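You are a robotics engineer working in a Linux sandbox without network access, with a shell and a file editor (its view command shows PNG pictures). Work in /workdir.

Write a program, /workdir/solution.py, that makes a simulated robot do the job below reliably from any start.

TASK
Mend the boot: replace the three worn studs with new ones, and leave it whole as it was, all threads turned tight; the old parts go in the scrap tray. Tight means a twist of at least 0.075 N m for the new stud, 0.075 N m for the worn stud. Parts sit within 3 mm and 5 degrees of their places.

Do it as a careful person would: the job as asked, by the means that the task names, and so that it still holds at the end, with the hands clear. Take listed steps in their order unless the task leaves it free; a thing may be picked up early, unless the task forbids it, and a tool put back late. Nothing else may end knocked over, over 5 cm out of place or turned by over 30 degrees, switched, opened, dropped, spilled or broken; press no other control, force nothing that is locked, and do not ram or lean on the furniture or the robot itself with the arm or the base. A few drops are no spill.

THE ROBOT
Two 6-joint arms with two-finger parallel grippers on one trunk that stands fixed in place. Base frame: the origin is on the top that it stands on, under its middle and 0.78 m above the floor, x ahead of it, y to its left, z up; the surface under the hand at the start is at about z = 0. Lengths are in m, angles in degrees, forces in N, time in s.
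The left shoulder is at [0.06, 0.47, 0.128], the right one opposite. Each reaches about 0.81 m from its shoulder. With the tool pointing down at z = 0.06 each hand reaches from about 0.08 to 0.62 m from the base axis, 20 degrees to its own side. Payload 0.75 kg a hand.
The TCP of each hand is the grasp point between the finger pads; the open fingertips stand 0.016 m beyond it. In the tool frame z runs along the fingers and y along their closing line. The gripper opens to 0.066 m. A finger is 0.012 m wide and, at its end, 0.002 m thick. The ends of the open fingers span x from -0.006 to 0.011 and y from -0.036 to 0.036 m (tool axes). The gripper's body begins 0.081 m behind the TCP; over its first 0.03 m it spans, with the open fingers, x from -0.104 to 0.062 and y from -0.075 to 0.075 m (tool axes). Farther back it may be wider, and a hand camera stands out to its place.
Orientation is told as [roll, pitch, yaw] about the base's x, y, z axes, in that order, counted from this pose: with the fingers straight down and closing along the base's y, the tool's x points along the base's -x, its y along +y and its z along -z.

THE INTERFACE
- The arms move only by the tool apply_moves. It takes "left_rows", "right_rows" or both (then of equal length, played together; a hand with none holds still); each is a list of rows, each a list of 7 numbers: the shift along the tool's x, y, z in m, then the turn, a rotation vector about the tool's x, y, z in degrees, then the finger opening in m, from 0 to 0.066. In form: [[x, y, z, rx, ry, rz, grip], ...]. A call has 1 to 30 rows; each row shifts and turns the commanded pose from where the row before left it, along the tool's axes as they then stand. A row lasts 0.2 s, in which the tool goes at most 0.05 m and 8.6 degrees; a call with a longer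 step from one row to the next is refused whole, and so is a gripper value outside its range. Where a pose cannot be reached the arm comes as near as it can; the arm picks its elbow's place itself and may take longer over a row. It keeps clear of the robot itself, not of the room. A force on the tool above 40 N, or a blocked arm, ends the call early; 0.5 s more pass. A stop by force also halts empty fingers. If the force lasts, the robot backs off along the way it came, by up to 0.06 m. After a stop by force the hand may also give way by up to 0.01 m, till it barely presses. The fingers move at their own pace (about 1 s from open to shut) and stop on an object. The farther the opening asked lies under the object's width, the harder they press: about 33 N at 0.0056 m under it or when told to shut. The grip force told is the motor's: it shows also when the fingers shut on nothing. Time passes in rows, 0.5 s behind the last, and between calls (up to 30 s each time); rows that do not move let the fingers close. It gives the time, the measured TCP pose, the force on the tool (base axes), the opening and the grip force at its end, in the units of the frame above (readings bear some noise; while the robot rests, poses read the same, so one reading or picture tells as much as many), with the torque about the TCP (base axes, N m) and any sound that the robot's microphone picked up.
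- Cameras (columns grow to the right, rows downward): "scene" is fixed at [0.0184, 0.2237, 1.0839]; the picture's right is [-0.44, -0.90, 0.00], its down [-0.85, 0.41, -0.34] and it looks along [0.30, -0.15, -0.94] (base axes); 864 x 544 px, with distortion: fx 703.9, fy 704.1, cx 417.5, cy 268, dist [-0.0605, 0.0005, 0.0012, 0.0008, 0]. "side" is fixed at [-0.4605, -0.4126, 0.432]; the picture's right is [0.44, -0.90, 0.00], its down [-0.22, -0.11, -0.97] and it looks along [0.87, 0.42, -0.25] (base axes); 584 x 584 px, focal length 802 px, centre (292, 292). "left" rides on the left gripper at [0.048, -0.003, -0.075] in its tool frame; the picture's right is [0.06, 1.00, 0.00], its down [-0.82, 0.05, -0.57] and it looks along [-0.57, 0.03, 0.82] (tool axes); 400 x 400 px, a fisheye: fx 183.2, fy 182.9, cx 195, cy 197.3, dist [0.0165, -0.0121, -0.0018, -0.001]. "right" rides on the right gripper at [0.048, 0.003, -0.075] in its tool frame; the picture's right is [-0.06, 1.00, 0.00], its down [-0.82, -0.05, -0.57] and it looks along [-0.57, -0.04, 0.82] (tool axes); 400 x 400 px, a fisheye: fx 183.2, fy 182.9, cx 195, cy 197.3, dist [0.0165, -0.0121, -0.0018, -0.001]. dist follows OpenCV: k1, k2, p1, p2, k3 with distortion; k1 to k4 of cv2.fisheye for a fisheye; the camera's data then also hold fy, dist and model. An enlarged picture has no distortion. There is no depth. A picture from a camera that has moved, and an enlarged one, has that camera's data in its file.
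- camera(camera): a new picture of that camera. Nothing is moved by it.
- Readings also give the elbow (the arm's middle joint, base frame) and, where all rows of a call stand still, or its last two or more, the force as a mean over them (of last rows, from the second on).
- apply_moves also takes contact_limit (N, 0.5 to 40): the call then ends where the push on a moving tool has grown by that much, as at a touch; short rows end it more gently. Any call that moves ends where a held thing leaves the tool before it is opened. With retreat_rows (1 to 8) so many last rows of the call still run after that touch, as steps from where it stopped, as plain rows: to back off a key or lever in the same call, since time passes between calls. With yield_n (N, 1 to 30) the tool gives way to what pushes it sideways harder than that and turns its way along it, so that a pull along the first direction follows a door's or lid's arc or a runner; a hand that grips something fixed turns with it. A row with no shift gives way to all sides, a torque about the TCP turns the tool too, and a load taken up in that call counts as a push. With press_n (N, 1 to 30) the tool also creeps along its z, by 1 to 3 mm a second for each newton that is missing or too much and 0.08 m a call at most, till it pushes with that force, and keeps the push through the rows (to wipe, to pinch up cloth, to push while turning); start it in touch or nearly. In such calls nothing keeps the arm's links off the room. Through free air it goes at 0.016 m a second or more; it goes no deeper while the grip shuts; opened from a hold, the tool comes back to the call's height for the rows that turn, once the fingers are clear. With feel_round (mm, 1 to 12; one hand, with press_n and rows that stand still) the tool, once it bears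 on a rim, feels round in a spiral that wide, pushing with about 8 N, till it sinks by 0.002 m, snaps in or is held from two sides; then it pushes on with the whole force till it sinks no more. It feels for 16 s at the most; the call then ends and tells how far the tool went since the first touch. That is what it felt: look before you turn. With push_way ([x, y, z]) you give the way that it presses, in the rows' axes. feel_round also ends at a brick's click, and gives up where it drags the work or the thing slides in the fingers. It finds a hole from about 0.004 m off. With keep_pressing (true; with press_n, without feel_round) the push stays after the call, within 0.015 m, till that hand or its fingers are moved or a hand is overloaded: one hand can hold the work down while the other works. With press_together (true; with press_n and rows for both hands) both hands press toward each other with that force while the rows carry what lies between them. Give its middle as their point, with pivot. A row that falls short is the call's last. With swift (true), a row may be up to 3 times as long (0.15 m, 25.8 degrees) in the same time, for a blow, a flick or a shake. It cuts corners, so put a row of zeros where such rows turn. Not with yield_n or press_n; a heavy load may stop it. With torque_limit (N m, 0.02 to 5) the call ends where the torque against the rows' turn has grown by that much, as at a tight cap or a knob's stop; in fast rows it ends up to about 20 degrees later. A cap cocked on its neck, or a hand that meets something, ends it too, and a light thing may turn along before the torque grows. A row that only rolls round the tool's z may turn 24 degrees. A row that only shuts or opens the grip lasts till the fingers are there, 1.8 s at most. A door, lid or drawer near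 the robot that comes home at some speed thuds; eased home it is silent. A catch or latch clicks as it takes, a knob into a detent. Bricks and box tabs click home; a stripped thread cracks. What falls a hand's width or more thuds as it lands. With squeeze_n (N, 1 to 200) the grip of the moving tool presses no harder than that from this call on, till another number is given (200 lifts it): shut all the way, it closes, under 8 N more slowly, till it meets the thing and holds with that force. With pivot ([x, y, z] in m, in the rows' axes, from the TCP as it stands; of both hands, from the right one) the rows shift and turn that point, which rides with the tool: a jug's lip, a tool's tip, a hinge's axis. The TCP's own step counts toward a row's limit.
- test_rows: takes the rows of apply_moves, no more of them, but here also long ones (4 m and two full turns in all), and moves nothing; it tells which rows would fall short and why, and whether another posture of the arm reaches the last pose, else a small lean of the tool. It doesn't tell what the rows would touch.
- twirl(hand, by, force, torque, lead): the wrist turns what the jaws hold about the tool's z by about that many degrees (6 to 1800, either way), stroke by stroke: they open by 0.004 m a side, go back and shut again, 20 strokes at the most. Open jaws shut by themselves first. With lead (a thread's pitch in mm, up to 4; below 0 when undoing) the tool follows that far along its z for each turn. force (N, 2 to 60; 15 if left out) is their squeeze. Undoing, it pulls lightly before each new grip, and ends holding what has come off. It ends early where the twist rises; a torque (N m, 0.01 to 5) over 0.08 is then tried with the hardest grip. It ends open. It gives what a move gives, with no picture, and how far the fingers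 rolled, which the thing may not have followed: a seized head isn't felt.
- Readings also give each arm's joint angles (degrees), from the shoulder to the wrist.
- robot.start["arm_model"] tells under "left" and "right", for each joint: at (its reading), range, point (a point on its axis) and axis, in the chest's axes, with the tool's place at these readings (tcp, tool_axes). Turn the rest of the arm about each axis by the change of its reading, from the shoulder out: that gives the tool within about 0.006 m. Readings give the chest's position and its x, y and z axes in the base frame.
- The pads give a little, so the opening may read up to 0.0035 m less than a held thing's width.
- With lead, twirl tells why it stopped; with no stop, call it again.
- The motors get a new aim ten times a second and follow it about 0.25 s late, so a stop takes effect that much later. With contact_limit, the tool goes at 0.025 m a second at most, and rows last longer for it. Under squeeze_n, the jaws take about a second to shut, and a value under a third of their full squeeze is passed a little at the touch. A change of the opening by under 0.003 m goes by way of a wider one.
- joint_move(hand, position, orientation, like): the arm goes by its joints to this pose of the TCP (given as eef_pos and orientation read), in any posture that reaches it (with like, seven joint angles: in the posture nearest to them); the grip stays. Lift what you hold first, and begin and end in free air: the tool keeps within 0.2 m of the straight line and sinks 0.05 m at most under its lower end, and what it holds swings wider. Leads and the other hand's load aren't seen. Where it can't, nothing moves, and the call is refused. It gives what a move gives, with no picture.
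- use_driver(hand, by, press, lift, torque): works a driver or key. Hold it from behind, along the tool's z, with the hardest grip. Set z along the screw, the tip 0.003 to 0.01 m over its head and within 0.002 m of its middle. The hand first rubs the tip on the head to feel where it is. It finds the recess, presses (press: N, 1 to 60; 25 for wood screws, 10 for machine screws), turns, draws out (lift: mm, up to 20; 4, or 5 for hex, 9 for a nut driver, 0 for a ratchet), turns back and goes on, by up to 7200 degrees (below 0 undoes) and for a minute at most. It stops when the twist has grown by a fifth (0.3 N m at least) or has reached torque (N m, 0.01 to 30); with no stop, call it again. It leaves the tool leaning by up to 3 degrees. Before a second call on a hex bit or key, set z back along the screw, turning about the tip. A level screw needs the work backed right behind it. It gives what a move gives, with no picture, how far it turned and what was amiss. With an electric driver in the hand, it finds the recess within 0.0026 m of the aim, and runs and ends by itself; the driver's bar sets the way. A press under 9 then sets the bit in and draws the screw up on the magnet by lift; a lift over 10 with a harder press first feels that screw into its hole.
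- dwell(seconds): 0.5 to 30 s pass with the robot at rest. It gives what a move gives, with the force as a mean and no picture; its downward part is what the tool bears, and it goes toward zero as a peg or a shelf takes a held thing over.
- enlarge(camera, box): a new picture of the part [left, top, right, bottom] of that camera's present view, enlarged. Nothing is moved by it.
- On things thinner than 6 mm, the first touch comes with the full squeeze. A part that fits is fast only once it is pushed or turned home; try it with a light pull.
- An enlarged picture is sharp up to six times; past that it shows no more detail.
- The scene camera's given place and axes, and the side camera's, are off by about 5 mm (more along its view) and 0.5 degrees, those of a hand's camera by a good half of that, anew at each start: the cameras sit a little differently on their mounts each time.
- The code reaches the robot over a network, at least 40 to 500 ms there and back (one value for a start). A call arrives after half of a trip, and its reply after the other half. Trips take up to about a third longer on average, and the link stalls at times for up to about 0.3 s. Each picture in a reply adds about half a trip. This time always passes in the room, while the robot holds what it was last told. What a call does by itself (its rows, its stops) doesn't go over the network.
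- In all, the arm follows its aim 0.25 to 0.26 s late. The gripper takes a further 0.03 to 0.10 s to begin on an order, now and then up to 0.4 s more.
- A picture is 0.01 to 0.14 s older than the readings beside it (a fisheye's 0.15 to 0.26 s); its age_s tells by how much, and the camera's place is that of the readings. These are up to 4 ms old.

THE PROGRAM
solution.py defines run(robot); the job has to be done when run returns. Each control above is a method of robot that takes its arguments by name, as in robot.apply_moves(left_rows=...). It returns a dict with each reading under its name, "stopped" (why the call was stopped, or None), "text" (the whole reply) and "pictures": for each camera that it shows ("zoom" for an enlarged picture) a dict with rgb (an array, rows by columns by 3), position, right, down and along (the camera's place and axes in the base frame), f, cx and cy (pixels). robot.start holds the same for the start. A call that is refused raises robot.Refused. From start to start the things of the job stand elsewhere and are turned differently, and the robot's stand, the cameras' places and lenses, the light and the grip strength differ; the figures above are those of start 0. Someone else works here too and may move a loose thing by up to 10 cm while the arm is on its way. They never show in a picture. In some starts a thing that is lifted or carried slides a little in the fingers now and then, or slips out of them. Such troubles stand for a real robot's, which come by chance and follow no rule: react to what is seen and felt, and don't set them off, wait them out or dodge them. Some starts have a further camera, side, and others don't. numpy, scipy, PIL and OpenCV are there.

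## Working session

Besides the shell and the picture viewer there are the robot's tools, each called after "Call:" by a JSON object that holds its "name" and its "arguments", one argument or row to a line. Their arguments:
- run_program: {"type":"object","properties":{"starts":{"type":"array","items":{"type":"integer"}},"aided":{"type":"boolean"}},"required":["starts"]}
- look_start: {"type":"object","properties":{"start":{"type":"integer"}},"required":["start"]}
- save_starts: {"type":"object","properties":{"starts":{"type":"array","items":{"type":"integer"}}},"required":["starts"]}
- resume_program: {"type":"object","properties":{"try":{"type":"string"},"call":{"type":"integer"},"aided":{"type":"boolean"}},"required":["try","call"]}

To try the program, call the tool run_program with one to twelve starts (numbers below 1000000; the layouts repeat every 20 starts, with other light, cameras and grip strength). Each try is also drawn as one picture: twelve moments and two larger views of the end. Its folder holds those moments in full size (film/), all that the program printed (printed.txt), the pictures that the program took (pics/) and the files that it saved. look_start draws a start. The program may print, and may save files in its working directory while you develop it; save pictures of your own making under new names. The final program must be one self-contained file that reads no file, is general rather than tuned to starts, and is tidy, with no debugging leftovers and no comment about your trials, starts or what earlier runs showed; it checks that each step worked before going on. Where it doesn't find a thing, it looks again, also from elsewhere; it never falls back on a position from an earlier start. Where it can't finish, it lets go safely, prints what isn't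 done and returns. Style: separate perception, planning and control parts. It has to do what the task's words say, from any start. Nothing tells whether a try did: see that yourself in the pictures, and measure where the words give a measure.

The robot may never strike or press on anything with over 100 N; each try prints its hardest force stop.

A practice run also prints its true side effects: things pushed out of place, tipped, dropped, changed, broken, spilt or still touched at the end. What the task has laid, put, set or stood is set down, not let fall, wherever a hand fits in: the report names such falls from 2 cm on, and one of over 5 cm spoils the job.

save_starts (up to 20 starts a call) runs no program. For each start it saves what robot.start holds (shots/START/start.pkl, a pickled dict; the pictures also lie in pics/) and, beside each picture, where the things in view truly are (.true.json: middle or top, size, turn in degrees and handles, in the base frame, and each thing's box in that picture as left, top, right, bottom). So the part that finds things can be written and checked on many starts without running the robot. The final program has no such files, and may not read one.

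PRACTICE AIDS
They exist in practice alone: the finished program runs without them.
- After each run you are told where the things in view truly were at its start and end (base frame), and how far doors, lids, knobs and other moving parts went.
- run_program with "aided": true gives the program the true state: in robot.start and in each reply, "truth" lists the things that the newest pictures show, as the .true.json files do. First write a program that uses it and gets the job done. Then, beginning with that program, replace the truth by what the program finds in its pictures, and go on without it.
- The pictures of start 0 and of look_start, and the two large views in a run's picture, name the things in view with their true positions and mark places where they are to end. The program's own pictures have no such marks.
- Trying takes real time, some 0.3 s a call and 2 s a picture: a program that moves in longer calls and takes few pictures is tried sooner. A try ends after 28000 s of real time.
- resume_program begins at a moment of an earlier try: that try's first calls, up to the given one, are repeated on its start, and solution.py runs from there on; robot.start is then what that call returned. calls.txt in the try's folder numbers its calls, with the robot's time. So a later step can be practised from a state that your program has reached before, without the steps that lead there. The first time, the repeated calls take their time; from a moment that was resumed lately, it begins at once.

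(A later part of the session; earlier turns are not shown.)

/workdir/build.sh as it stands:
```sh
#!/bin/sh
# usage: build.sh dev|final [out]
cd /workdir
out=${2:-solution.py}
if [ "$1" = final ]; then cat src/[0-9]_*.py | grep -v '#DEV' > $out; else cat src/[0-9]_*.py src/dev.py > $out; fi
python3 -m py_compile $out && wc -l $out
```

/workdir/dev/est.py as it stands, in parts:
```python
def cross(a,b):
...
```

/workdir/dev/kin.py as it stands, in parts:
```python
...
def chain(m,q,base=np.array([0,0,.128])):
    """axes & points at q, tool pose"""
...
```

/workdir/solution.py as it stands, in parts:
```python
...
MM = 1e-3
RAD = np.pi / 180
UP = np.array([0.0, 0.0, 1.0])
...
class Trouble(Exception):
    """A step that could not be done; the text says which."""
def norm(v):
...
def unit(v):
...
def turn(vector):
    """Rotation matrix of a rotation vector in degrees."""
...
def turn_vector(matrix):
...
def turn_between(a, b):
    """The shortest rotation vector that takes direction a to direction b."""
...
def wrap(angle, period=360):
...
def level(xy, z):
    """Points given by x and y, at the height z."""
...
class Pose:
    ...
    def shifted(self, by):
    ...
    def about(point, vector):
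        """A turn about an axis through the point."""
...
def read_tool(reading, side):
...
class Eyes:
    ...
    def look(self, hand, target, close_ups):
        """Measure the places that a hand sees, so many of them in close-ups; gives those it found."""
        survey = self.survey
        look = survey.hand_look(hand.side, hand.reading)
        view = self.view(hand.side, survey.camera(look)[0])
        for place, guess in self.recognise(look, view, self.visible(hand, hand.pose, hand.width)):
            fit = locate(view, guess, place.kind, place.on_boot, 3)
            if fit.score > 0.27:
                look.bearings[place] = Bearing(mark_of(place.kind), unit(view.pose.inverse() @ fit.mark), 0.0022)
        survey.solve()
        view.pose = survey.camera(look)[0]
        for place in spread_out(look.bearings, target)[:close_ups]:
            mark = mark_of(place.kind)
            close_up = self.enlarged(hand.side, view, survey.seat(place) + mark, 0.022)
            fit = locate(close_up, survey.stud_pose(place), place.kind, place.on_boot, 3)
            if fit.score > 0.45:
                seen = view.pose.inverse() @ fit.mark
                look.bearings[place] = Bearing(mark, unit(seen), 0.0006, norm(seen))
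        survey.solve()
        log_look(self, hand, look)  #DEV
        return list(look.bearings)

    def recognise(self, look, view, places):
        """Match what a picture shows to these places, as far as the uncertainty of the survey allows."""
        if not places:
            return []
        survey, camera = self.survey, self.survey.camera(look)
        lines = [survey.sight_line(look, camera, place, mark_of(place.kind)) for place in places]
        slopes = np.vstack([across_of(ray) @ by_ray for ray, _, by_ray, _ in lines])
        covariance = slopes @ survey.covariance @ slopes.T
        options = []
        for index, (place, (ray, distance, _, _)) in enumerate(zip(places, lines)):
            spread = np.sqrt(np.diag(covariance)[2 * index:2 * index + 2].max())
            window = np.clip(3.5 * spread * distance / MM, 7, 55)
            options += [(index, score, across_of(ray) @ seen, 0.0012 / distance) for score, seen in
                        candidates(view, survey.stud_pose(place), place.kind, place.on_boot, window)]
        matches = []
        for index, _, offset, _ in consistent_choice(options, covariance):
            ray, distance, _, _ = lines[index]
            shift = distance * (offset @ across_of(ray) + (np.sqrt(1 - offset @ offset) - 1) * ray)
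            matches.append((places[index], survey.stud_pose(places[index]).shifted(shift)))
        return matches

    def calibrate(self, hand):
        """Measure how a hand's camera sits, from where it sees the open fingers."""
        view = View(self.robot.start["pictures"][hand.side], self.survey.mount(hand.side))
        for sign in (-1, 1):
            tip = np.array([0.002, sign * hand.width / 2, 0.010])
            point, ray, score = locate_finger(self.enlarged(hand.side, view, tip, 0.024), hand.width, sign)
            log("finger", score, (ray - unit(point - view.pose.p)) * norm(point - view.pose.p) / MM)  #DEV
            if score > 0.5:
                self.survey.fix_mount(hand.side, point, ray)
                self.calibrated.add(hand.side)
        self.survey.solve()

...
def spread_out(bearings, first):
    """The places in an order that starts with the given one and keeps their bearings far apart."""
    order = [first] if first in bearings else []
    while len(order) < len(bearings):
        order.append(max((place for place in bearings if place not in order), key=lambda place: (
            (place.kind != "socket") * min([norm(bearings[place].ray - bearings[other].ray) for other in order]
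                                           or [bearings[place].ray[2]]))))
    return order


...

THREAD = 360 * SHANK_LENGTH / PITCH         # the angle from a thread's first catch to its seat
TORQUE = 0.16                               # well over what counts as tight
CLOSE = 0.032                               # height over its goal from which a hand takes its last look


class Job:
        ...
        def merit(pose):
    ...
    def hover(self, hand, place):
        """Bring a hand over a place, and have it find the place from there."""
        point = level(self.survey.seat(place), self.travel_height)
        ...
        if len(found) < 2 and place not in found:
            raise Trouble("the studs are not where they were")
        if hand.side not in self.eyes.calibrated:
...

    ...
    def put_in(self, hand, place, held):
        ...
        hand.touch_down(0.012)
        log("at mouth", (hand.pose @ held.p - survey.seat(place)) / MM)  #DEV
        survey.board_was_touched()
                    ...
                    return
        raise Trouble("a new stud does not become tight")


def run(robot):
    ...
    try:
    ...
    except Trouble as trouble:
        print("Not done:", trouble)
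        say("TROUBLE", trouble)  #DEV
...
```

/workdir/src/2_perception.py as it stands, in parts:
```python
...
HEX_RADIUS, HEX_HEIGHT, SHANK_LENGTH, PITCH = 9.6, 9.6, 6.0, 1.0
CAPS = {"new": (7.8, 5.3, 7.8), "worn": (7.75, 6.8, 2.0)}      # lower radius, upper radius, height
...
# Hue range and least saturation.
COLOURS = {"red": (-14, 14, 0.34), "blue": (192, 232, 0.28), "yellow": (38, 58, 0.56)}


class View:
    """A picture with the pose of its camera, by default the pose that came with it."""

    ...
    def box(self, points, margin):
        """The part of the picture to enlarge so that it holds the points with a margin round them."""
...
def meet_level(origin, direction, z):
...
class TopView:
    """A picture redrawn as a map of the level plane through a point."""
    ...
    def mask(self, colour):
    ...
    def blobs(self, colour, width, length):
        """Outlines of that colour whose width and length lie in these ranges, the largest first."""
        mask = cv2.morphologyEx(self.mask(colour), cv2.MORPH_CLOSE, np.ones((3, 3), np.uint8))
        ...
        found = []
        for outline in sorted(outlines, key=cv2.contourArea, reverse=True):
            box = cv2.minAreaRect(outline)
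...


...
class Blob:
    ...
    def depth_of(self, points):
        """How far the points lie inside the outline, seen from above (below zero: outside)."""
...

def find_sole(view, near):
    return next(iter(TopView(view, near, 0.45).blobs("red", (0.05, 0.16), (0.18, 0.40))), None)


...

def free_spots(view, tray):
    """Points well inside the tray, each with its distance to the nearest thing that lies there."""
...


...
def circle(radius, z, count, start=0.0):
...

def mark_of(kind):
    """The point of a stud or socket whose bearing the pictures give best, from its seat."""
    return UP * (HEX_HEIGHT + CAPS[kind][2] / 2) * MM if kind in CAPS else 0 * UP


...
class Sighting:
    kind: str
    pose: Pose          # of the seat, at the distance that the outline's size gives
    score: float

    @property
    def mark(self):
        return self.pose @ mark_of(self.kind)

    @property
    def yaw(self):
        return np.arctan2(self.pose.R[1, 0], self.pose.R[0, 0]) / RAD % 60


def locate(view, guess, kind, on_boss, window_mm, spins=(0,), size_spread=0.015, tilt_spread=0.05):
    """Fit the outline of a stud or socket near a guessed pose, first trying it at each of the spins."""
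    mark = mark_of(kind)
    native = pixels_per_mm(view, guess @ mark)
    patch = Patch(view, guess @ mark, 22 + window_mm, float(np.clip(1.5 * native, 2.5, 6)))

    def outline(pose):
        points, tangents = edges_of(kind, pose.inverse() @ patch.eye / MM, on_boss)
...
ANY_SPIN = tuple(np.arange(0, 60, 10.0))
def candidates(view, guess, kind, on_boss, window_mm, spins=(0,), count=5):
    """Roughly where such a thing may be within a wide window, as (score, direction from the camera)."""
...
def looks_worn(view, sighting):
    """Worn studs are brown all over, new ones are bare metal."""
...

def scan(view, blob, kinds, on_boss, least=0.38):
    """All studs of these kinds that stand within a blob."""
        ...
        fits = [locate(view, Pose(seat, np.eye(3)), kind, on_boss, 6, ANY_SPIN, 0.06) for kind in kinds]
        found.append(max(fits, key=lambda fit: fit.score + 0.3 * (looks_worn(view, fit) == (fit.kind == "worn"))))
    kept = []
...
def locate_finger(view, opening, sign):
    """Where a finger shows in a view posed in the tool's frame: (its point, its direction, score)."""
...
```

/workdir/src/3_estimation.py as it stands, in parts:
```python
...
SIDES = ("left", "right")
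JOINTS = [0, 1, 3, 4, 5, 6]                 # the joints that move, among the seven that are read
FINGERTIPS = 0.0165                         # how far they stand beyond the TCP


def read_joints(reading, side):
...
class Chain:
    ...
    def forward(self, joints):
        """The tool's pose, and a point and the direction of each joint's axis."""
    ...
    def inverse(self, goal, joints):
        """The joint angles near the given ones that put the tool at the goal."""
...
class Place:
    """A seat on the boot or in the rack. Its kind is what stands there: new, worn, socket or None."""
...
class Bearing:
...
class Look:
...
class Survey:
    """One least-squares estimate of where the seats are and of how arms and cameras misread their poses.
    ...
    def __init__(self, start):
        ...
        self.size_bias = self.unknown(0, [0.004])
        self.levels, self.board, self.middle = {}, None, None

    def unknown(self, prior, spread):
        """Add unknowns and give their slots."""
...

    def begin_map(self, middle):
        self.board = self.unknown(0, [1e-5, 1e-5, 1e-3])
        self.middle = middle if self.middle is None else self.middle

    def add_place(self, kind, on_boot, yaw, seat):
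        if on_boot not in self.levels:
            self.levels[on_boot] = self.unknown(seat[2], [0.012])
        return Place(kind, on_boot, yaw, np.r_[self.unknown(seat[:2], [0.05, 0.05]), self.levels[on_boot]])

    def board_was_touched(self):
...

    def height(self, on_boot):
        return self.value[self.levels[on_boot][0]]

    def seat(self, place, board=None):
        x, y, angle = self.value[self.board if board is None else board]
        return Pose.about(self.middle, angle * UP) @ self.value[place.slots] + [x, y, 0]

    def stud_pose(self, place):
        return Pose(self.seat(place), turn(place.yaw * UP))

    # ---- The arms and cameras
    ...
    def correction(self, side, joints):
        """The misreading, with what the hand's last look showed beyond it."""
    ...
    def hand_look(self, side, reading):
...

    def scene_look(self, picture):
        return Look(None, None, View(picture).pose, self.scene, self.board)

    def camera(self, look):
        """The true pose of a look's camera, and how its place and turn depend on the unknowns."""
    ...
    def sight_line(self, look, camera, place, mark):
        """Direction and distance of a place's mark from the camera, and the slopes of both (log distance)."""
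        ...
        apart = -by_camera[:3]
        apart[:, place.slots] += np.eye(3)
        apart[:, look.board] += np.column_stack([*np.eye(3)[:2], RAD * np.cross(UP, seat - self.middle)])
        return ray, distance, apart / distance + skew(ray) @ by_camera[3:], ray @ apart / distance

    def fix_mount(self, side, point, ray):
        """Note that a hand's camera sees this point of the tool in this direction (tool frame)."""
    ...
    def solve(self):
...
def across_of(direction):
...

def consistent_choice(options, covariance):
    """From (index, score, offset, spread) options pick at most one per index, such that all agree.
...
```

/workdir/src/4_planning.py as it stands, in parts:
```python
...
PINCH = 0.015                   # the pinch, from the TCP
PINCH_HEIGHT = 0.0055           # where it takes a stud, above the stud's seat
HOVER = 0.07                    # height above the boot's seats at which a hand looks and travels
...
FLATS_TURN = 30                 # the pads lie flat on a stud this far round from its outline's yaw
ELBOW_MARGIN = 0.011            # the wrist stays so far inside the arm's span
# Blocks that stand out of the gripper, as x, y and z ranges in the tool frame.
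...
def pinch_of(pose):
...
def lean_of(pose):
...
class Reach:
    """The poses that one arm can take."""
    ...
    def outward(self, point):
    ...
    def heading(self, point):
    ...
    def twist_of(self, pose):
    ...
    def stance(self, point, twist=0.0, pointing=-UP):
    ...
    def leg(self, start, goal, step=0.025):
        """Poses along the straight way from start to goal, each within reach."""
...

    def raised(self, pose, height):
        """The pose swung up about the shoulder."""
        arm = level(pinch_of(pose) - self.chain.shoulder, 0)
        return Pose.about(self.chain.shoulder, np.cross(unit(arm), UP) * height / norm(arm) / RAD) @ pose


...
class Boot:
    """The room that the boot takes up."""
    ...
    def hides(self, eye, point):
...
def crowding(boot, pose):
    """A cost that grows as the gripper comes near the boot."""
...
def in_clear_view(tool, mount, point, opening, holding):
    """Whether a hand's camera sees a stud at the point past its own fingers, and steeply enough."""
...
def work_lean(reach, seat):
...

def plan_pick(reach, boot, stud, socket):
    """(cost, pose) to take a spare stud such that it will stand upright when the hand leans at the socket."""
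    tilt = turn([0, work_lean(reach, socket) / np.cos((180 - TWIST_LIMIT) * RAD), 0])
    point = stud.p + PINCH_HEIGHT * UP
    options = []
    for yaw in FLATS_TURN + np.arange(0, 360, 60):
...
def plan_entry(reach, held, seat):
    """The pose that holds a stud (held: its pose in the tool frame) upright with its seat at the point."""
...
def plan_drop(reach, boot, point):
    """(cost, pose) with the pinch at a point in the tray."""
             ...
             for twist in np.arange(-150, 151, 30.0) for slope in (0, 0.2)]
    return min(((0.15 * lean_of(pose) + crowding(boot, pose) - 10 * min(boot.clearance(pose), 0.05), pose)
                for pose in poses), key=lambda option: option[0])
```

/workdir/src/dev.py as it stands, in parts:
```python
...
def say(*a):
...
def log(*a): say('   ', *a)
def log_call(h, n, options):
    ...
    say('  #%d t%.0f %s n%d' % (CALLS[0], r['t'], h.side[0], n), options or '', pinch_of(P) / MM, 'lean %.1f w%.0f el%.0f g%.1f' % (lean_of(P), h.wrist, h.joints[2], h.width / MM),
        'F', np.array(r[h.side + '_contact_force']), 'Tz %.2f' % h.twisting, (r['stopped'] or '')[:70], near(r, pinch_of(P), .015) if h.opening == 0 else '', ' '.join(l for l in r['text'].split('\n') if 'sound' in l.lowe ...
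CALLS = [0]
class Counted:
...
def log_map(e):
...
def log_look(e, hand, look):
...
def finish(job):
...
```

```bash
cd /workdir && mkdir -p old && cp -r src old/src_v1 && cat > src/5_control.py <<'EOF'
# ======================================================================================
# Control
# ======================================================================================

WIDE, ASIDE, SHUT = 0.066, 0.029, 0.0       # finger openings; at ASIDE they pass round a stud
ON_FLATS = (0.0145, 0.0193)                 # the opening read with a stud's six-sided part between the pads
FIRM, HARDEST = 20, 200                     # squeeze in N
STROKE_END = 150                            # the wrist rolls between these readings, either way
ELBOW, ROLL, EVERY_JOINT = np.arange(6) == 2, np.arange(6) == 5, np.ones(6, bool)
FRICTION_BAND = np.array([0.2, 0.85, 0.25, 0.2, 0.25, 0])   # how far each joint trails its command
LEFT_ALONE = np.array([0.3, np.inf, 0, 0, 0, 0])            # errors of a joint that the others make up for
FLEX = 0.0006                               # how far the arm gives, unread, at a light touch


@dataclass
class Load:
    """A stud that a hand carries."""
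    kind: str
    pose: Pose          # in the tool's frame
    source: Place


class Hand:
    """Moves one hand to true poses, by way of the survey's correction of its readings.

    The joints stick, the shoulder most of all. So each move leads them by their friction and ends
    with the command drawn back onto them, and fine moves are left to the elbow and the wrist.
    """

    def __init__(self, robot, side, survey):
        self.robot, self.side, self.survey = robot, side, survey
        self.chain = survey.chains[side]
        self.reach = Reach(self.chain)
        self.reading = robot.start
        self.opening, self.load = WIDE, None
        self.aim = self.joints              # the joint angles that the command stands for
        self.headroom = 0.0                 # how much higher than the pictures say the fingers must go

    # ---- Readings

    @property
    def joints(self):
        return read_joints(self.reading, self.side)

    @property
    def pose(self):
        return self.survey.correction(self.side, self.joints) @ read_tool(self.reading, self.side)

    @property
    def pinch(self):
        return pinch_of(self.pose)

    @property
    def twist(self):
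        return self.reach.twist_of(self.pose)

    @property
    def wrist(self):
        """The wrist's roll; it rises when tightening."""
        return self.chain.roll_sign * self.joints[5]

    @property
    def width(self):
        return self.reading[self.side + "_grip_width"]

    @property
    def holding(self):
        return self.opening == SHUT and self.width > 0.004

    @property
    def lift(self):
        """The upward force on the tool."""
        return self.reading.get(self.side + "_mean force", self.reading[self.side + "_contact_force"])[2]

    @property
    def torque(self):
        """The torque with which the wrist tightens."""
        return -np.dot(self.reading[self.side + "_ft_torque"], read_tool(self.reading, self.side).R[:, 2])

    # ---- Rows

    def row(self, shift=(0, 0, 0), vector=(0, 0, 0)):
        return [float(v) for v in (*shift, *vector, self.opening)]

    def rows_between(self, joints, target, pace=0.03):
        motion = self.chain.forward(joints)[0].inverse() @ self.chain.forward(target)[0]
        vector = turn_vector(motion.R)
        count = int(max(1, np.ceil(norm(motion.p) / pace), np.ceil(norm(vector) / 8)))
        return [self.row(turn(vector * k / count).T @ motion.p / count, vector / count) for k in range(count)]

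    def send(self, rows, **options):
        """Play the rows; gives whether a torque limit stopped them."""
        was_holding = self.holding
        for first in range(0, len(rows), 30):
            self.reading = self.robot.apply_moves(**{self.side + "_rows": rows[first:first + 30]}, **options)
            if self.reading["stopped"]:
                break
        self.aim = np.where(ROLL, self.joints, self.aim)
        log_call(self, len(rows), options)  #DEV
        if was_holding and self.opening == SHUT and not self.holding:
            self.load = None
            raise Trouble("a stud slipped out of the fingers")
        if self.reading["stopped"] and "torque_limit" not in options:
            self.aim = self.joints
            raise Trouble(f"the {self.side} hand met something")
        return bool(self.reading["stopped"])

    def follow(self, path, pace, moving=EVERY_JOINT, free=EVERY_JOINT, rest=0):
        """Take the moving joints through these angles. Where the free ones come to rest corrects the aim."""
        rows, last, command, lead = [], self.joints, self.aim, np.zeros(6)
        for joints in path:
            lead = np.where(moving & (abs(joints - last) > 0.05), np.sign(joints - last) * FRICTION_BAND, lead)
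            last = np.where(moving, joints, self.aim)
            rows += self.rows_between(command, last + lead, pace)
            command = last + lead
        self.aim = last
        self.send(rows + [self.row()] * 2 + self.rows_between(command, last) + [self.row()] * rest)
        self.aim = self.aim + 0.7 * (self.joints - self.aim) * (free & (lead != 0))
        log("aim", np.round(self.joints - last, 2).tolist(), np.sign(lead).astype(int))  #DEV

    # ---- Long moves

    def go(self, goal, pace=0.03):
        offset = self.chain.forward(self.joints)[0].p - read_tool(self.reading, self.side).p
        path, joints = [], self.joints
        for pose in self.reach.leg(self.pose, goal):
            for _ in range(2):
                read = self.survey.correction(self.side, joints).inverse() @ pose
                joints = self.chain.inverse(read.shifted(offset), joints)
            path.append(joints)
        self.follow(path, pace)

    def rise(self, z):
        if self.pinch[2] < z - 0.012:
            self.go(self.reach.above(self.pose, z), 0.015)

    def travel(self, goal, z):
        """Go straight up to the height z, roll there, and go over to the goal."""
        self.rise(z)
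        angle = self.reach.twist_of(goal) - self.twist
        if abs(angle) > 8:
            self.roll(angle)
        self.go(goal)

    # ---- Fine moves

    def fine_step(self, shift, vector=(0, 0, 0)):
        """The change of the joints that shifts the pinch so far, and turns the tool as well as it can."""
        tool, points, axes = self.chain.forward(self.joints)
        slopes, gap = np.vstack([RAD * np.cross(axes, pinch_of(tool) - points).T, axes.T]), np.r_[shift, vector]
        used = abs(np.linalg.solve(slopes, gap)) >= LEFT_ALONE
        weights, step = np.array([1e4] * 3 + [1] * 3), np.zeros(6)
        step[used] = np.linalg.lstsq(slopes[:, used] * weights[:, None], gap * weights, rcond=None)[0]
        return step

    def nudge(self, shift, vector=(0, 0, 0)):
        step = self.fine_step(shift, vector)
        self.follow([self.joints + step], 0.005, abs(step) > 0.08)

    def settle(self, goal, across, along, tries=7):
        """Bring the pinch to that of the goal, within these bounds; gives how far off it stays."""
        for attempt in range(tries + 1):
            error, vector = pinch_of(goal) - self.pinch, turn_vector(goal.R @ self.pose.R.T)
            there = norm(error[:2]) < across and abs(error[2]) < along and abs(vector @ goal.R[:, 2]) < 2
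            if there or attempt == tries:
                log("settle", attempt, error / MM, norm(vector))  #DEV
                return norm(error)
            self.nudge(error * [1, 1, abs(error[2]) > 0.6 * along], vector)

    def touch_down(self, point, most, step=0.0012):
        """Lower the pinch along the plumb line through the point till the hand bears; gives whether it does."""
        joints, start, per_step = self.joints, self.pinch[2], self.fine_step(-step * UP)
        for count in range(1, int(most / step) + 3):
            change = self.fine_step(level(point - self.pinch, -step / 2))
            target = np.where(ELBOW, joints + count * per_step, self.joints + change)
            self.follow([target], 0.005, ELBOW | (abs(change) > 0.15), ~ELBOW, rest=2)
            lag = count * step - (start - self.pinch[2])
            log("lag", lag / MM, self.lift)  #DEV
            if lag > 0.0045 or (lag > 0.0008 and self.lift > 5.5):
                return True
        return False

    def comes_away(self):
        """Pull lightly on the held stud: does it rise, or is it in its thread?"""
        self.shut(HARDEST)
        joints, start = self.joints, self.pinch[2]
        for pull in (0.003, 0.005, 0.007):
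            self.follow([joints + self.fine_step(pull * UP)], 0.003, ELBOW, ~ELBOW, rest=2)
            log("pull", (self.pinch[2] - start) / MM, self.lift)  #DEV
            if self.pinch[2] - start > 0.003:
                return True
            if self.lift < -9:
                break
        self.follow([joints], 0.005, ELBOW, ~ELBOW)
        return False

    # ---- Fingers and wrist

    def open(self, opening):
        if opening != self.opening:
            self.opening = opening
            self.send([self.row()])

    def shut(self, squeeze):
        self.opening = SHUT
        self.send([self.row()], squeeze_n=squeeze)

    def roll(self, angle, rate=23, rest=0, **options):
        """Gives how far the wrist rolled, and whether a torque limit stopped it."""
        before, count = self.wrist, int(max(1, np.ceil(abs(angle) / rate)))
        stopped = self.send([self.row(vector=(0, 0, angle / count))] * count + [self.row()] * rest, **options)
        return self.wrist - before, stopped

    def grip(self, goal, squeeze):
        """Shut the fingers on a stud's flats; if they find its boss or its cap, try higher or lower."""
        for _ in range(4):
            self.open(ASIDE)
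            pose = goal.shifted(self.headroom * UP)
            if norm(pinch_of(pose) - self.pinch) > 0.007 or norm(turn_between(pose.R[:, 2], self.pose.R[:, 2])) > 2.5:
                self.go(pose, 0.008)
            if self.settle(pose, 0.0013, 0.0016) > 0.004:
                break
            self.shut(squeeze)
            if ON_FLATS[0] < self.width < ON_FLATS[1]:
                return
            self.headroom += 0.0015 if self.width > ON_FLATS[0] else -0.0015
        raise Trouble("the fingers did not find a stud's flats")

    def regrip(self, direction, point):
        """Let go of a stud, roll back by whole flats for a stroke in that direction, and take it at the point."""
        angle = -direction * 60 * ((STROKE_END + 8 + direction * self.wrist) // 60)
        twist = self.twist + angle
        self.open(ASIDE)
        self.roll(angle)
        self.grip(self.reach.stance(point, twist), FIRM)

    def tighten(self, torque):
        """Twist a seated stud home in small steps. Gives the angle, and whether the torque was reached."""
        self.shut(HARDEST)
        start, width, last = self.wrist, self.width, 0
        while self.wrist - start < 24 and self.wrist < 168 and self.width < width + 0.001:
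            self.roll(2, rest=2)
            if min(last, self.torque) > torque:
                return self.wrist - start, True
            last = self.torque
        return self.wrist - start, False


EOF
python3 - <<'EOF'
import re
p='/workdir/src/3_estimation.py'; s=open(p).read()
s=s.replace('''    kind: str
    on_boot: bool
    yaw: float
    slots: np.ndarray

''','''    kind: str
    on_boot: bool
    yaw: float
    slots: np.ndarray
    slack: float = 0.0          # the angle by which its stud is undone
    begun: bool = False         # work on it has begun and is not finished

    @property
    def rise(self):
        return UP * PITCH * MM * np.clip(self.slack, 0, THREAD) / 360 * (self.kind in CAPS)

    @property
    def mark(self):
        return mark_of(self.kind) + self.rise

    @property
    def on_boss(self):
        return self.on_boot and self.rise[2] < MM

''')
s=s.replace('''FINGERTIPS = 0.0165                         # how far they stand beyond the TCP
''','''FINGERTIPS = 0.0165                         # how far they stand beyond the TCP
THREAD = 360 * SHANK_LENGTH / PITCH         # the angle from a thread's first catch to its seat
''')
s=s.replace('''        self.levels, self.board, self.middle = {}, None, None
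''','''        self.levels, self.middle = {}, BENCH
        self.board = self.unknown(0, [1e-5, 1e-5, 1e-3])
''')
s=s.replace('''    def begin_map(self, middle):
        self.board = self.unknown(0, [1e-5, 1e-5, 1e-3])
        self.middle = middle if self.middle is None else self.middle

''','')
s=s.replace('''        return Place(kind, on_boot, yaw, np.r_[self.unknown(seat[:2], [0.05, 0.05]), self.levels[on_boot]])
''','''        xy = (self.board_pose(self.board).inverse() @ seat)[:2]
        return Place(kind, on_boot, yaw, np.r_[self.unknown(xy, [0.05, 0.05]), self.levels[on_boot]])
''')
s=s.replace('''    def height(self, on_boot):
        return self.value[self.levels[on_boot][0]]

    def seat(self, place, board=None):
        x, y, angle = self.value[self.board if board is None else board]
        return Pose.about(self.middle, angle * UP) @ self.value[place.slots] + [x, y, 0]

    def stud_pose(self, place):
        return Pose(self.seat(place), turn(place.yaw * UP))
''','''    def board_was_moved(self, motion):
        pose = motion @ self.board_pose(self.board)
        self.board = self.unknown([*(pose @ BENCH - BENCH)[:2], turn_vector(pose.R)[2]], [0.02, 0.02, 5])

    def board_pose(self, board):
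        x, y, angle = self.value[board]
        return Pose.about(BENCH, angle * UP).shifted([x, y, 0])

    def height(self, on_boot):
        return self.value[self.levels[on_boot][0]] if on_boot in self.levels else ROUGH_LEVELS[on_boot]

    def seat(self, place, board=None):
        return self.board_pose(self.board if board is None else board) @ self.value[place.slots]

    def stud_pose(self, place):
        return Pose(self.seat(place) + place.rise, turn(place.yaw * UP))
''')
s=s.replace("        self.levels, self.middle = {}, BENCH\n","        self.levels = {}\n")
s=s.replace('''THREAD = 360 * SHANK_LENGTH / PITCH         # the angle from a thread's first catch to its seat
''','''THREAD = 360 * SHANK_LENGTH / PITCH         # the angle from a thread's first catch to its seat
BENCH = np.array([0.35, 0.0, 0.0])          # the middle of what both hands can reach
ROUGH_LEVELS = {True: 0.138, False: 0.025}  # heights at which seats on the boot and in the rack are first sought
''')
s=s.replace('''        apart[:, place.slots] += np.eye(3)
        apart[:, look.board] += np.column_stack([*np.eye(3)[:2], RAD * np.cross(UP, seat - self.middle)])
''','''        board = self.board_pose(look.board)
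        apart[:, place.slots] += board.R
        apart[:, look.board] += np.column_stack([*np.eye(3)[:2], RAD * np.cross(UP, seat - board @ BENCH)])
''')
s=s.replace('''    def scene_look(self, picture):
        return Look(None, None, View(picture).pose, self.scene, self.board)
''','''    def scene_look(self, picture):
        self.looks.append(Look(None, None, View(picture).pose, self.scene, self.board))
        return self.looks[-1]
''')
s=s.replace('''def consistent_choice(options, covariance):''','''def board_motion(old, new):
    """The smallest level motion that takes the most old points onto new ones."""
    def cost(motion):
        moved = motion @ old
        return np.minimum(norm(moved[:, None] - new).min(1), 0.015).sum() + 0.02 * norm(moved - old).mean()
    motions = [Pose(np.zeros(3), np.eye(3))]
    for (a, b), (c, d) in itertools.product(itertools.combinations(old, 2), itertools.permutations(new, 2)):
        if abs(norm(b - a) - norm(d - c)) < 0.012 and np.dot(b - a, d - c) > 0:
            motions.append(Pose.about((a + b) / 2, turn_between(b - a, d - c)).shifted((c + d - a - b) / 2))
    return min(motions, key=cost)


def consistent_choice(options, covariance):''')
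open(p,'w').write(s)

p='/workdir/src/4_planning.py'; s=open(p).read()
s=s.replace("ELBOW_MARGIN = 0.011 ","ELBOW_MARGIN = 0.020 ")
s=s.replace('''    def raised(self, pose, height):
        """The pose swung up about the shoulder."""
        arm = level(pinch_of(pose) - self.chain.shoulder, 0)
        return Pose.about(self.chain.shoulder, np.cross(unit(arm), UP) * height / norm(arm) / RAD) @ pose
''','''    def raised(self, pose, height):
        return self.above(pose, pinch_of(pose)[2] + height)
''')
s=s.replace('''    return min(((0.15 * lean_of(pose) + crowding''','''    return min(((0.6 * lean_of(pose) + crowding''')
open(p,'w').write(s)
EOF
cat > src/6_looking.py <<'EOF'
# ======================================================================================
# Looking: takes the pictures and feeds the survey
# ======================================================================================

SOLE_BELOW_SEATS, RIM_ABOVE_RACK, FLOOR_BELOW_RACK = 0.008, 0.005, 0.010


class Eyes:
    def __init__(self, robot, survey):
        self.robot, self.survey = robot, survey
        self.places, self.calibrated, self.things = [], set(), {}

    def picture(self, camera):
        return self.robot.camera(camera=camera)["pictures"][camera]

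    def enlarged(self, camera, view, points, margin):
        return View(self.robot.enlarge(camera=camera, box=view.box(points, margin))["pictures"]["zoom"], view.pose)

    def those(self, kind, on_boot):
        return [place for place in self.places if place.kind == kind and place.on_boot == on_boot]

    # ---- The bench as a whole

    def plane(self, name):
        if name == "sole":
            return self.survey.height(True) - SOLE_BELOW_SEATS
        return self.survey.height(False) + RIM_ABOVE_RACK

    def find(self, name, look, view, near):
        blob = find_thing(view, name, level(near, self.plane(name)))
        if blob:
            self.things[name] = (blob, look, view.pose)
        return blob

    def outline(self, name):
        """A thing's outline, where it lies by what is known now of the camera that saw it."""
        if name not in self.things:
            raise Trouble(f"the {name} was not found")
        blob, look, old = self.things[name]
        new = self.survey.camera(look)[0]
        return Blob(*(meet_level(new.p, (points - old.p) @ old.R @ new.R.T, self.plane(name))
                      for points in (blob.outline, blob.corners)))

    @property
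    def boot(self):
        return Boot(self.outline("sole"), self.survey.height(True) + height_of("new"))

    def map_bench(self, hand=None):
        """Find the sole, the rack, the tray and the studs, by the scene camera or by a hand's.

        Gives the places at which a stud was seen.
        """
        survey, camera = self.survey, hand.side if hand else "scene"
        picture = self.picture(camera)
        look = survey.hand_look(hand.side, hand.reading) if hand else survey.scene_look(picture)
        view = View(picture, survey.camera(look)[0])
        sole = self.find("sole", look, view, BENCH)
        rack, _ = (self.find(name, look, view, sole.middle if sole else BENCH) for name in ("rack", "tray"))
        for blob, kinds, on_boot in ((sole, ("new", "worn"), True), (rack, ("new",), False)):
            if blob:
                close_up = self.enlarged(camera, view, blob.outline, 0.015)
                self.enter_studs(look, view, scan(close_up, blob, kinds, on_boot), on_boot)
                for place in self.places:
                    if place.on_boot and on_boot and place.begun:
                        place.kind = kind_at(close_up, survey.seat(place), place.rise) or place.kind
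                    elif not (place.on_boot or on_boot or hand or place in look.bearings):
                        place.kind = None
        survey.solve()
        log_map(self)  #DEV
        return list(look.bearings)

    def enter_studs(self, look, view, fits, on_boot):
        """Match the studs of an overview to the known places, which may have moved, and add the others."""
        if not fits:
            return
        survey, eye = self.survey, view.pose.p
        z = survey.height(on_boot) if on_boot in survey.levels else np.median([fit.pose.p[2] for fit in fits])
        seats = np.array([meet_level(eye, fit.mark - eye, z + mark_of(fit.kind)[2]) - mark_of(fit.kind) for fit in fits])
        known = [place for place in self.places if place.on_boot == on_boot]
        if known and on_boot:
            motion = board_motion(np.array([survey.seat(place) for place in known]), seats)
            survey.board_was_moved(motion)
            look.board = survey.board
            for place in self.places:
                place.yaw += turn_vector(motion.R)[2]
        for fit, seat in zip(fits, seats):
            place = min(known, key=lambda place: norm(survey.seat(place) - seat), default=None)
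            if not place or norm(survey.seat(place) - seat) > 0.016:
                place = survey.add_place(fit.kind, on_boot, fit.yaw, seat)
                self.places.append(place)
            if not on_boot:
                place.kind = fit.kind
            if place.kind == fit.kind:
                place.yaw = fit.yaw
                look.bearings[place] = Bearing(place.mark, unit(view.pose.inverse() @ fit.mark),
                                               0.0022 if look.side else 0.0005)

    # ---- With a hand's camera

    def visible(self, hand, tool, opening):
        mount, boot = self.survey.mount(hand.side), self.boot
        return [place for place in self.places if place.kind
                and in_clear_view(tool, mount, self.survey.seat(place) + place.mark, opening, bool(hand.load))
                and not boot.hides(tool @ mount.p, self.survey.seat(place))]

    def look(self, hand, target, close_ups):
        """Measure the places that a hand sees, so many of them in close-ups; gives those it found."""
        survey = self.survey
        look = survey.hand_look(hand.side, hand.reading)
        view = View(self.picture(hand.side), survey.camera(look)[0])
        expected = self.visible(hand, hand.pose, hand.width)
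        for place, guess in self.recognise(look, view, expected):
            fit = locate(view, guess, place.kind, place.on_boss, 3)
            if fit.score > 0.27:
                look.bearings[place] = Bearing(place.mark, unit(view.pose.inverse() @ fit.mark), 0.0022)
        if 2 * len(look.bearings) < len(expected):
            log_look(self, hand, look)  #DEV
            look.bearings.clear()
            raise Trouble("the studs are not where they were")
        survey.solve()
        view.pose = survey.camera(look)[0]
        for place in spread_out(look.bearings, target)[:close_ups]:
            close_up = self.enlarged(hand.side, view, survey.seat(place) + place.mark, 0.022)
            fit = locate(close_up, survey.stud_pose(place), place.kind, place.on_boss, 3)
            log("close-up", self.places.index(place), place.kind, fit.score, looks_worn(close_up, fit), wrap(fit.yaw - place.yaw, 60))  #DEV
            if fit.score > 0.45:
                seen = view.pose.inverse() @ fit.mark
                look.bearings[place] = Bearing(place.mark, unit(seen), 0.0006, norm(seen))
                place.yaw = fit.yaw
        survey.solve()
        log_look(self, hand, look)  #DEV
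        return list(look.bearings)

    def recognise(self, look, view, places):
        """Match what a picture shows to these places, as far as the uncertainty of the survey allows."""
        if not places:
            return []
        survey, camera = self.survey, self.survey.camera(look)
        lines = [survey.sight_line(look, camera, place, place.mark) for place in places]
        slopes = np.vstack([across_of(ray) @ by_ray for ray, _, by_ray, _ in lines])
        covariance = slopes @ survey.covariance @ slopes.T
        options = []
        for index, (place, (ray, distance, _, _)) in enumerate(zip(places, lines)):
            spread = np.sqrt(np.diag(covariance)[2 * index:2 * index + 2].max())
            window = np.clip(3.5 * spread * distance / MM, 7, 55)
            options += [(index, score, across_of(ray) @ seen, 0.0012 / distance) for score, seen in
                        candidates(view, survey.stud_pose(place), place.kind, place.on_boss, window)]
        matches = []
        for index, _, offset, _ in consistent_choice(options, covariance):
            ray, distance, _, _ = lines[index]
            shift = distance * (offset @ across_of(ray) + (np.sqrt(1 - offset @ offset) - 1) * ray)
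            matches.append((places[index], survey.stud_pose(places[index]).shifted(shift)))
        return matches

    def tool_view(self, hand, points, margin):
        """A close-up of points that are given in the tool's frame, posed in that frame."""
        view = View(self.robot.start["pictures"][hand.side], self.survey.mount(hand.side))
        return self.enlarged(hand.side, view, points, margin)

    def calibrate(self, hand):
        """Measure how a hand's camera sits, from where it sees the open fingers."""
        seen = []
        for sign in (-1, 1):
            view = self.tool_view(hand, np.array([0.002, sign * hand.width / 2, 0.010]), 0.024)
            seen.append(locate_finger(view, hand.width, sign))
            log("finger", seen[-1][2], (seen[-1][1] - unit(seen[-1][0] - view.pose.p)) * norm(seen[-1][0] - view.pose.p) / MM)  #DEV
        if all(score > 0.5 for _, _, score in seen):
            for point, ray, _ in seen:
                self.survey.fix_mount(hand.side, point, ray)
            self.calibrated.add(hand.side)
            self.survey.solve()

    def check_load(self, hand):
        """Measure how the carried stud sits between the fingers. Its depth shows badly, and is kept."""
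        guess, mark = hand.load.pose, mark_of(hand.load.kind)
        fit = locate(self.tool_view(hand, guess @ mark, 0.024), guess, hand.load.kind, False, 5, tilt_spread=2)
        log("held", fit.score, fit.pose.p / MM, turn_between(-UP, fit.pose.R[:, 2]), "guess", guess.p / MM, turn_between(-UP, guess.R[:, 2]))  #DEV
        if fit.score > 0.3:
            hand.load.pose = fit.pose
            self.deepen_load(hand, (guess @ mark - fit.mark)[2])

    def deepen_load(self, hand, depth):
        """Take the carried stud to sit so much farther out along the tool, on the line on which it is seen."""
        ray = hand.load.pose @ mark_of(hand.load.kind) - self.survey.mount(hand.side).p
        hand.load.pose = hand.load.pose.shifted(ray * depth / ray[2])

    def tray_spots(self, hand):
        look = self.survey.hand_look(hand.side, hand.reading)
        view = View(self.picture(hand.side), self.survey.camera(look)[0])
        tray = find_thing(view, "tray", self.outline("tray").middle)
        log("tray", self.outline("tray").middle / MM, tray and tray.middle / MM)  #DEV
        return free_spots(view, tray) if tray else []

    def over_tray(self, hand):
        """Whether what lies close under a hand is the tray's floor."""
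        view = View(self.picture(hand.side), hand.pose @ self.survey.mount(hand.side))
        floor = TopView(view, level(hand.pinch, self.survey.height(False) - FLOOR_BELOW_RACK), 0.024)
        log("over tray", floor.mask("yellow").mean())  #DEV
        return floor.mask("yellow").mean() > 0.25


def spread_out(bearings, first):
    """The places in an order that starts with the given one and keeps their bearings far apart."""
    order = [first] if first in bearings else []
    while len(order) < len(bearings):
        order.append(max((place for place in bearings if place not in order), key=lambda place: (
            (place.kind != "socket") * min([norm(bearings[place].ray - bearings[other].ray) for other in order]
                                           or [bearings[place].ray[2]]))))
    return order


EOF
python3 - <<'EOF'
p='/workdir/src/2_perception.py'; s=open(p).read()
a=s.index('def find_sole(view, near):'); b=s.index('def free_spots')
s=s[:a]+'''def find_thing(view, name, near):
    """The outline of the sole, the rack or the tray that lies nearest to a point, in that point's plane."""
    return min(TopView(view, near, 0.4).blobs(*THINGS[name]), key=lambda blob: norm(blob.middle - near), default=None)


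'''+s[b:]
s=s.replace('''"yellow": (38, 58, 0.56)}
''','''"yellow": (38, 58, 0.56)}
# Colour, and the ranges of width and length.
THINGS = {"sole": ("red", (0.05, 0.16), (0.18, 0.40)), "rack": ("blue", (0.025, 0.07), (0.08, 0.22)),
          "tray": ("yellow", (0.06, 0.115), (0.09, 0.155))}
''')
s=s.replace('''"""Outlines of that colour whose width and length lie in these ranges, the largest first."""''','''"""Outlines of that colour whose width and length lie in these ranges."""''')
s=s.replace("for outline in sorted(outlines, key=cv2.contourArea, reverse=True):","for outline in outlines:")
s=s.replace('''def mark_of(kind):''','''def height_of(kind):
    return (HEX_HEIGHT + CAPS[kind][2]) * MM


def mark_of(kind):''')
s=s.replace('''def scan(view, blob''','''def merit(view, fit):
    return fit.score + 0.3 * (fit.kind == "socket" or looks_worn(view, fit) == (fit.kind == "worn"))


def kind_at(view, seat, rise):
    """What stands at a seat of the boot: a new or a worn stud, or nothing but the socket. None if unclear."""
    fits = [locate(view, Pose(seat + rise, np.eye(3)), kind, False, 6, ANY_SPIN) for kind in CAPS]
    best = max(fits + [locate(view, Pose(seat, np.eye(3)), "socket", True, 6)], key=lambda fit: merit(view, fit))
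    return best.kind if best.score > 0.3 else None


def scan(view, blob''')
s=s.replace('''found.append(max(fits, key=lambda fit: fit.score + 0.3 * (looks_worn(view, fit) == (fit.kind == "worn"))))''','''found.append(max(fits, key=lambda fit: merit(view, fit)))''')
open(p,'w').write(s)
EOF
cat > src/7_job.py <<'EOF'
# ======================================================================================
# The job
# ======================================================================================

STUD_COUNT = 3
TORQUE = 0.16                   # well over what counts as tight
CLOSE = 0.032                   # height over its goal from which a hand takes its last look
ROUNDS = 10                     # how often the bench may be looked over afresh
SHUT_TIPS = np.array([[x, y, FINGERTIPS] for x in (-0.0012, 0.006) for y in (-0.002, 0.002)])
# Where a thread is sought, from its seen place.
THREAD_SEARCH = np.vstack([np.zeros((2, 3)), circle(0.0018, 0, 6)[0]])


class Job:
    def __init__(self, robot):
        self.troubles = (Trouble, robot.Refused)
        self.survey = Survey(robot.start)
        self.eyes = Eyes(robot, self.survey)
        self.hands = [Hand(robot, side, self.survey) for side in SIDES]
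        self.fitted, self.scrapped, self.seen = [], 0, []

    # ---- The whole

    def run(self):
        for _ in range(ROUNDS):
            try:
                self.look_over_bench()
                if not self.do_next_step():
                    break
                while self.do_next_step():
                    pass
            except self.troubles as trouble:
                print("Looking over the bench again:", trouble)
                say("TROUBLE", trouble)  #DEV
                self.for_each_hand(self.back_off)
        self.for_each_hand(self.let_go)
        self.for_each_hand(self.park)
        print("Not done: " + "; ".join(self.left_undone()) if self.left_undone() else "The boot is mended.")
        say("RESULT", self.left_undone())  #DEV

    def left_undone(self):
        confirmed = sum(place in self.seen for place in self.fitted)
        counts = {"new studs are not in the boot and tight": STUD_COUNT - len(self.fitted),
                  "tightened studs were not seen in place afterwards": len(self.fitted) - confirmed,
                  "worn studs are not in the tray": STUD_COUNT - self.scrapped}
        return [f"{count} {text}" for text, count in counts.items() if count > 0]

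    def for_each_hand(self, action):
        for hand in self.hands:
            try:
                action(hand)
            except self.troubles as trouble:
                print(f"With the {hand.side} hand:", trouble)

    def back_off(self, hand):
        hand.aim = hand.joints
        if hand.holding and not hand.load:
            hand.open(ASIDE)
        hand.rise(self.travel_height)

    def let_go(self, hand):
        """Set down what a hand still carries: a worn stud in the tray, a new one where it came from."""
        if hand.load and hand.load.kind == "worn":
            self.set_down(hand, self.eyes.outline("tray").middle)
        elif hand.load:
            self.set_down(hand, self.survey.seat(hand.load.source))

    def park(self, hand):
        point = level(hand.chain.shoulder + [0.24, 0, 0], 0.315)
        if norm(hand.pinch - point) > 0.04:
            hand.travel(hand.reach.stance(point), 0.27)

    @property
    def travel_height(self):
        known = any(look.side and look.bearings for look in self.survey.looks)
        return self.survey.height(True) + (HOVER if known else 1.5 * HOVER)

    # ---- Choosing what to do

    @property
    def waiting(self):
        """The places of the boot that still need a new stud."""
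        return self.eyes.those("socket", True) + self.eyes.those("worn", True)

    def look_over_bench(self):
        """Map the bench by the scene camera; if something is missing, also by the hands' cameras."""
        for hand in self.hands:
            self.park(hand)
        self.seen = self.eyes.map_bench()
        for hand, twist in itertools.product(self.hands, (0, 90)):
            begun = sum(place.begun for place in self.eyes.those("new", True))
            spares = len(self.eyes.those("new", False)) + sum(bool(h.load) and h.load.kind == "new" for h in self.hands)
            if len(self.eyes.things) == len(THINGS) and len(self.waiting) + begun + len(self.fitted) >= STUD_COUNT \
                    and spares >= len(self.waiting) and all(place in self.seen for place in self.fitted):
                return
            self.clear_way_for(hand)
            middle = self.eyes.outline("sole").middle if "sole" in self.eyes.things else BENCH
            hand.travel(hand.reach.stance(level(middle - 0.12 * hand.reach.outward(middle), 0.28), twist), 0.27)
            self.seen += self.eyes.map_bench(hand)

    def clear_way_for(self, hand):
        for other in self.hands:
            if other is not hand:
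                self.park(other)

    def do_next_step(self):
        """Do what is due; gives whether there was anything."""
        carrier = next((hand for hand in self.hands if hand.load), None)
        sockets = self.eyes.those("socket", True)
        loose = [place for place in self.eyes.those("new", True) if place.begun]
        spares = self.eyes.those("new", False)
        if carrier and carrier.load.kind == "worn":
            self.scrap(carrier)
        elif carrier and sockets:
            self.put_in(carrier, sockets[0])
        elif loose:
            hand = min(self.hands, key=lambda hand: effort(hand.reach, self.survey.seat(loose[0])))
            self.take_hold_on_boot(hand, loose[0])
            self.screw_home(hand, loose[0])
        elif sockets and spares:
            self.fetch(*self.choose_spare(sockets[0], spares), sockets[0])
        elif self.waiting and spares:
            self.take_out(*self.choose_worn())
        else:
            return False
        return True

    def choose_worn(self):
        """The hand and the worn stud to take out next: one that is begun, else the easiest."""
        boot, tray = self.eyes.boot, self.eyes.outline("tray")
        to_tray = {hand: plan_drop(hand.reach, boot, tray.middle)[0] for hand in self.hands}
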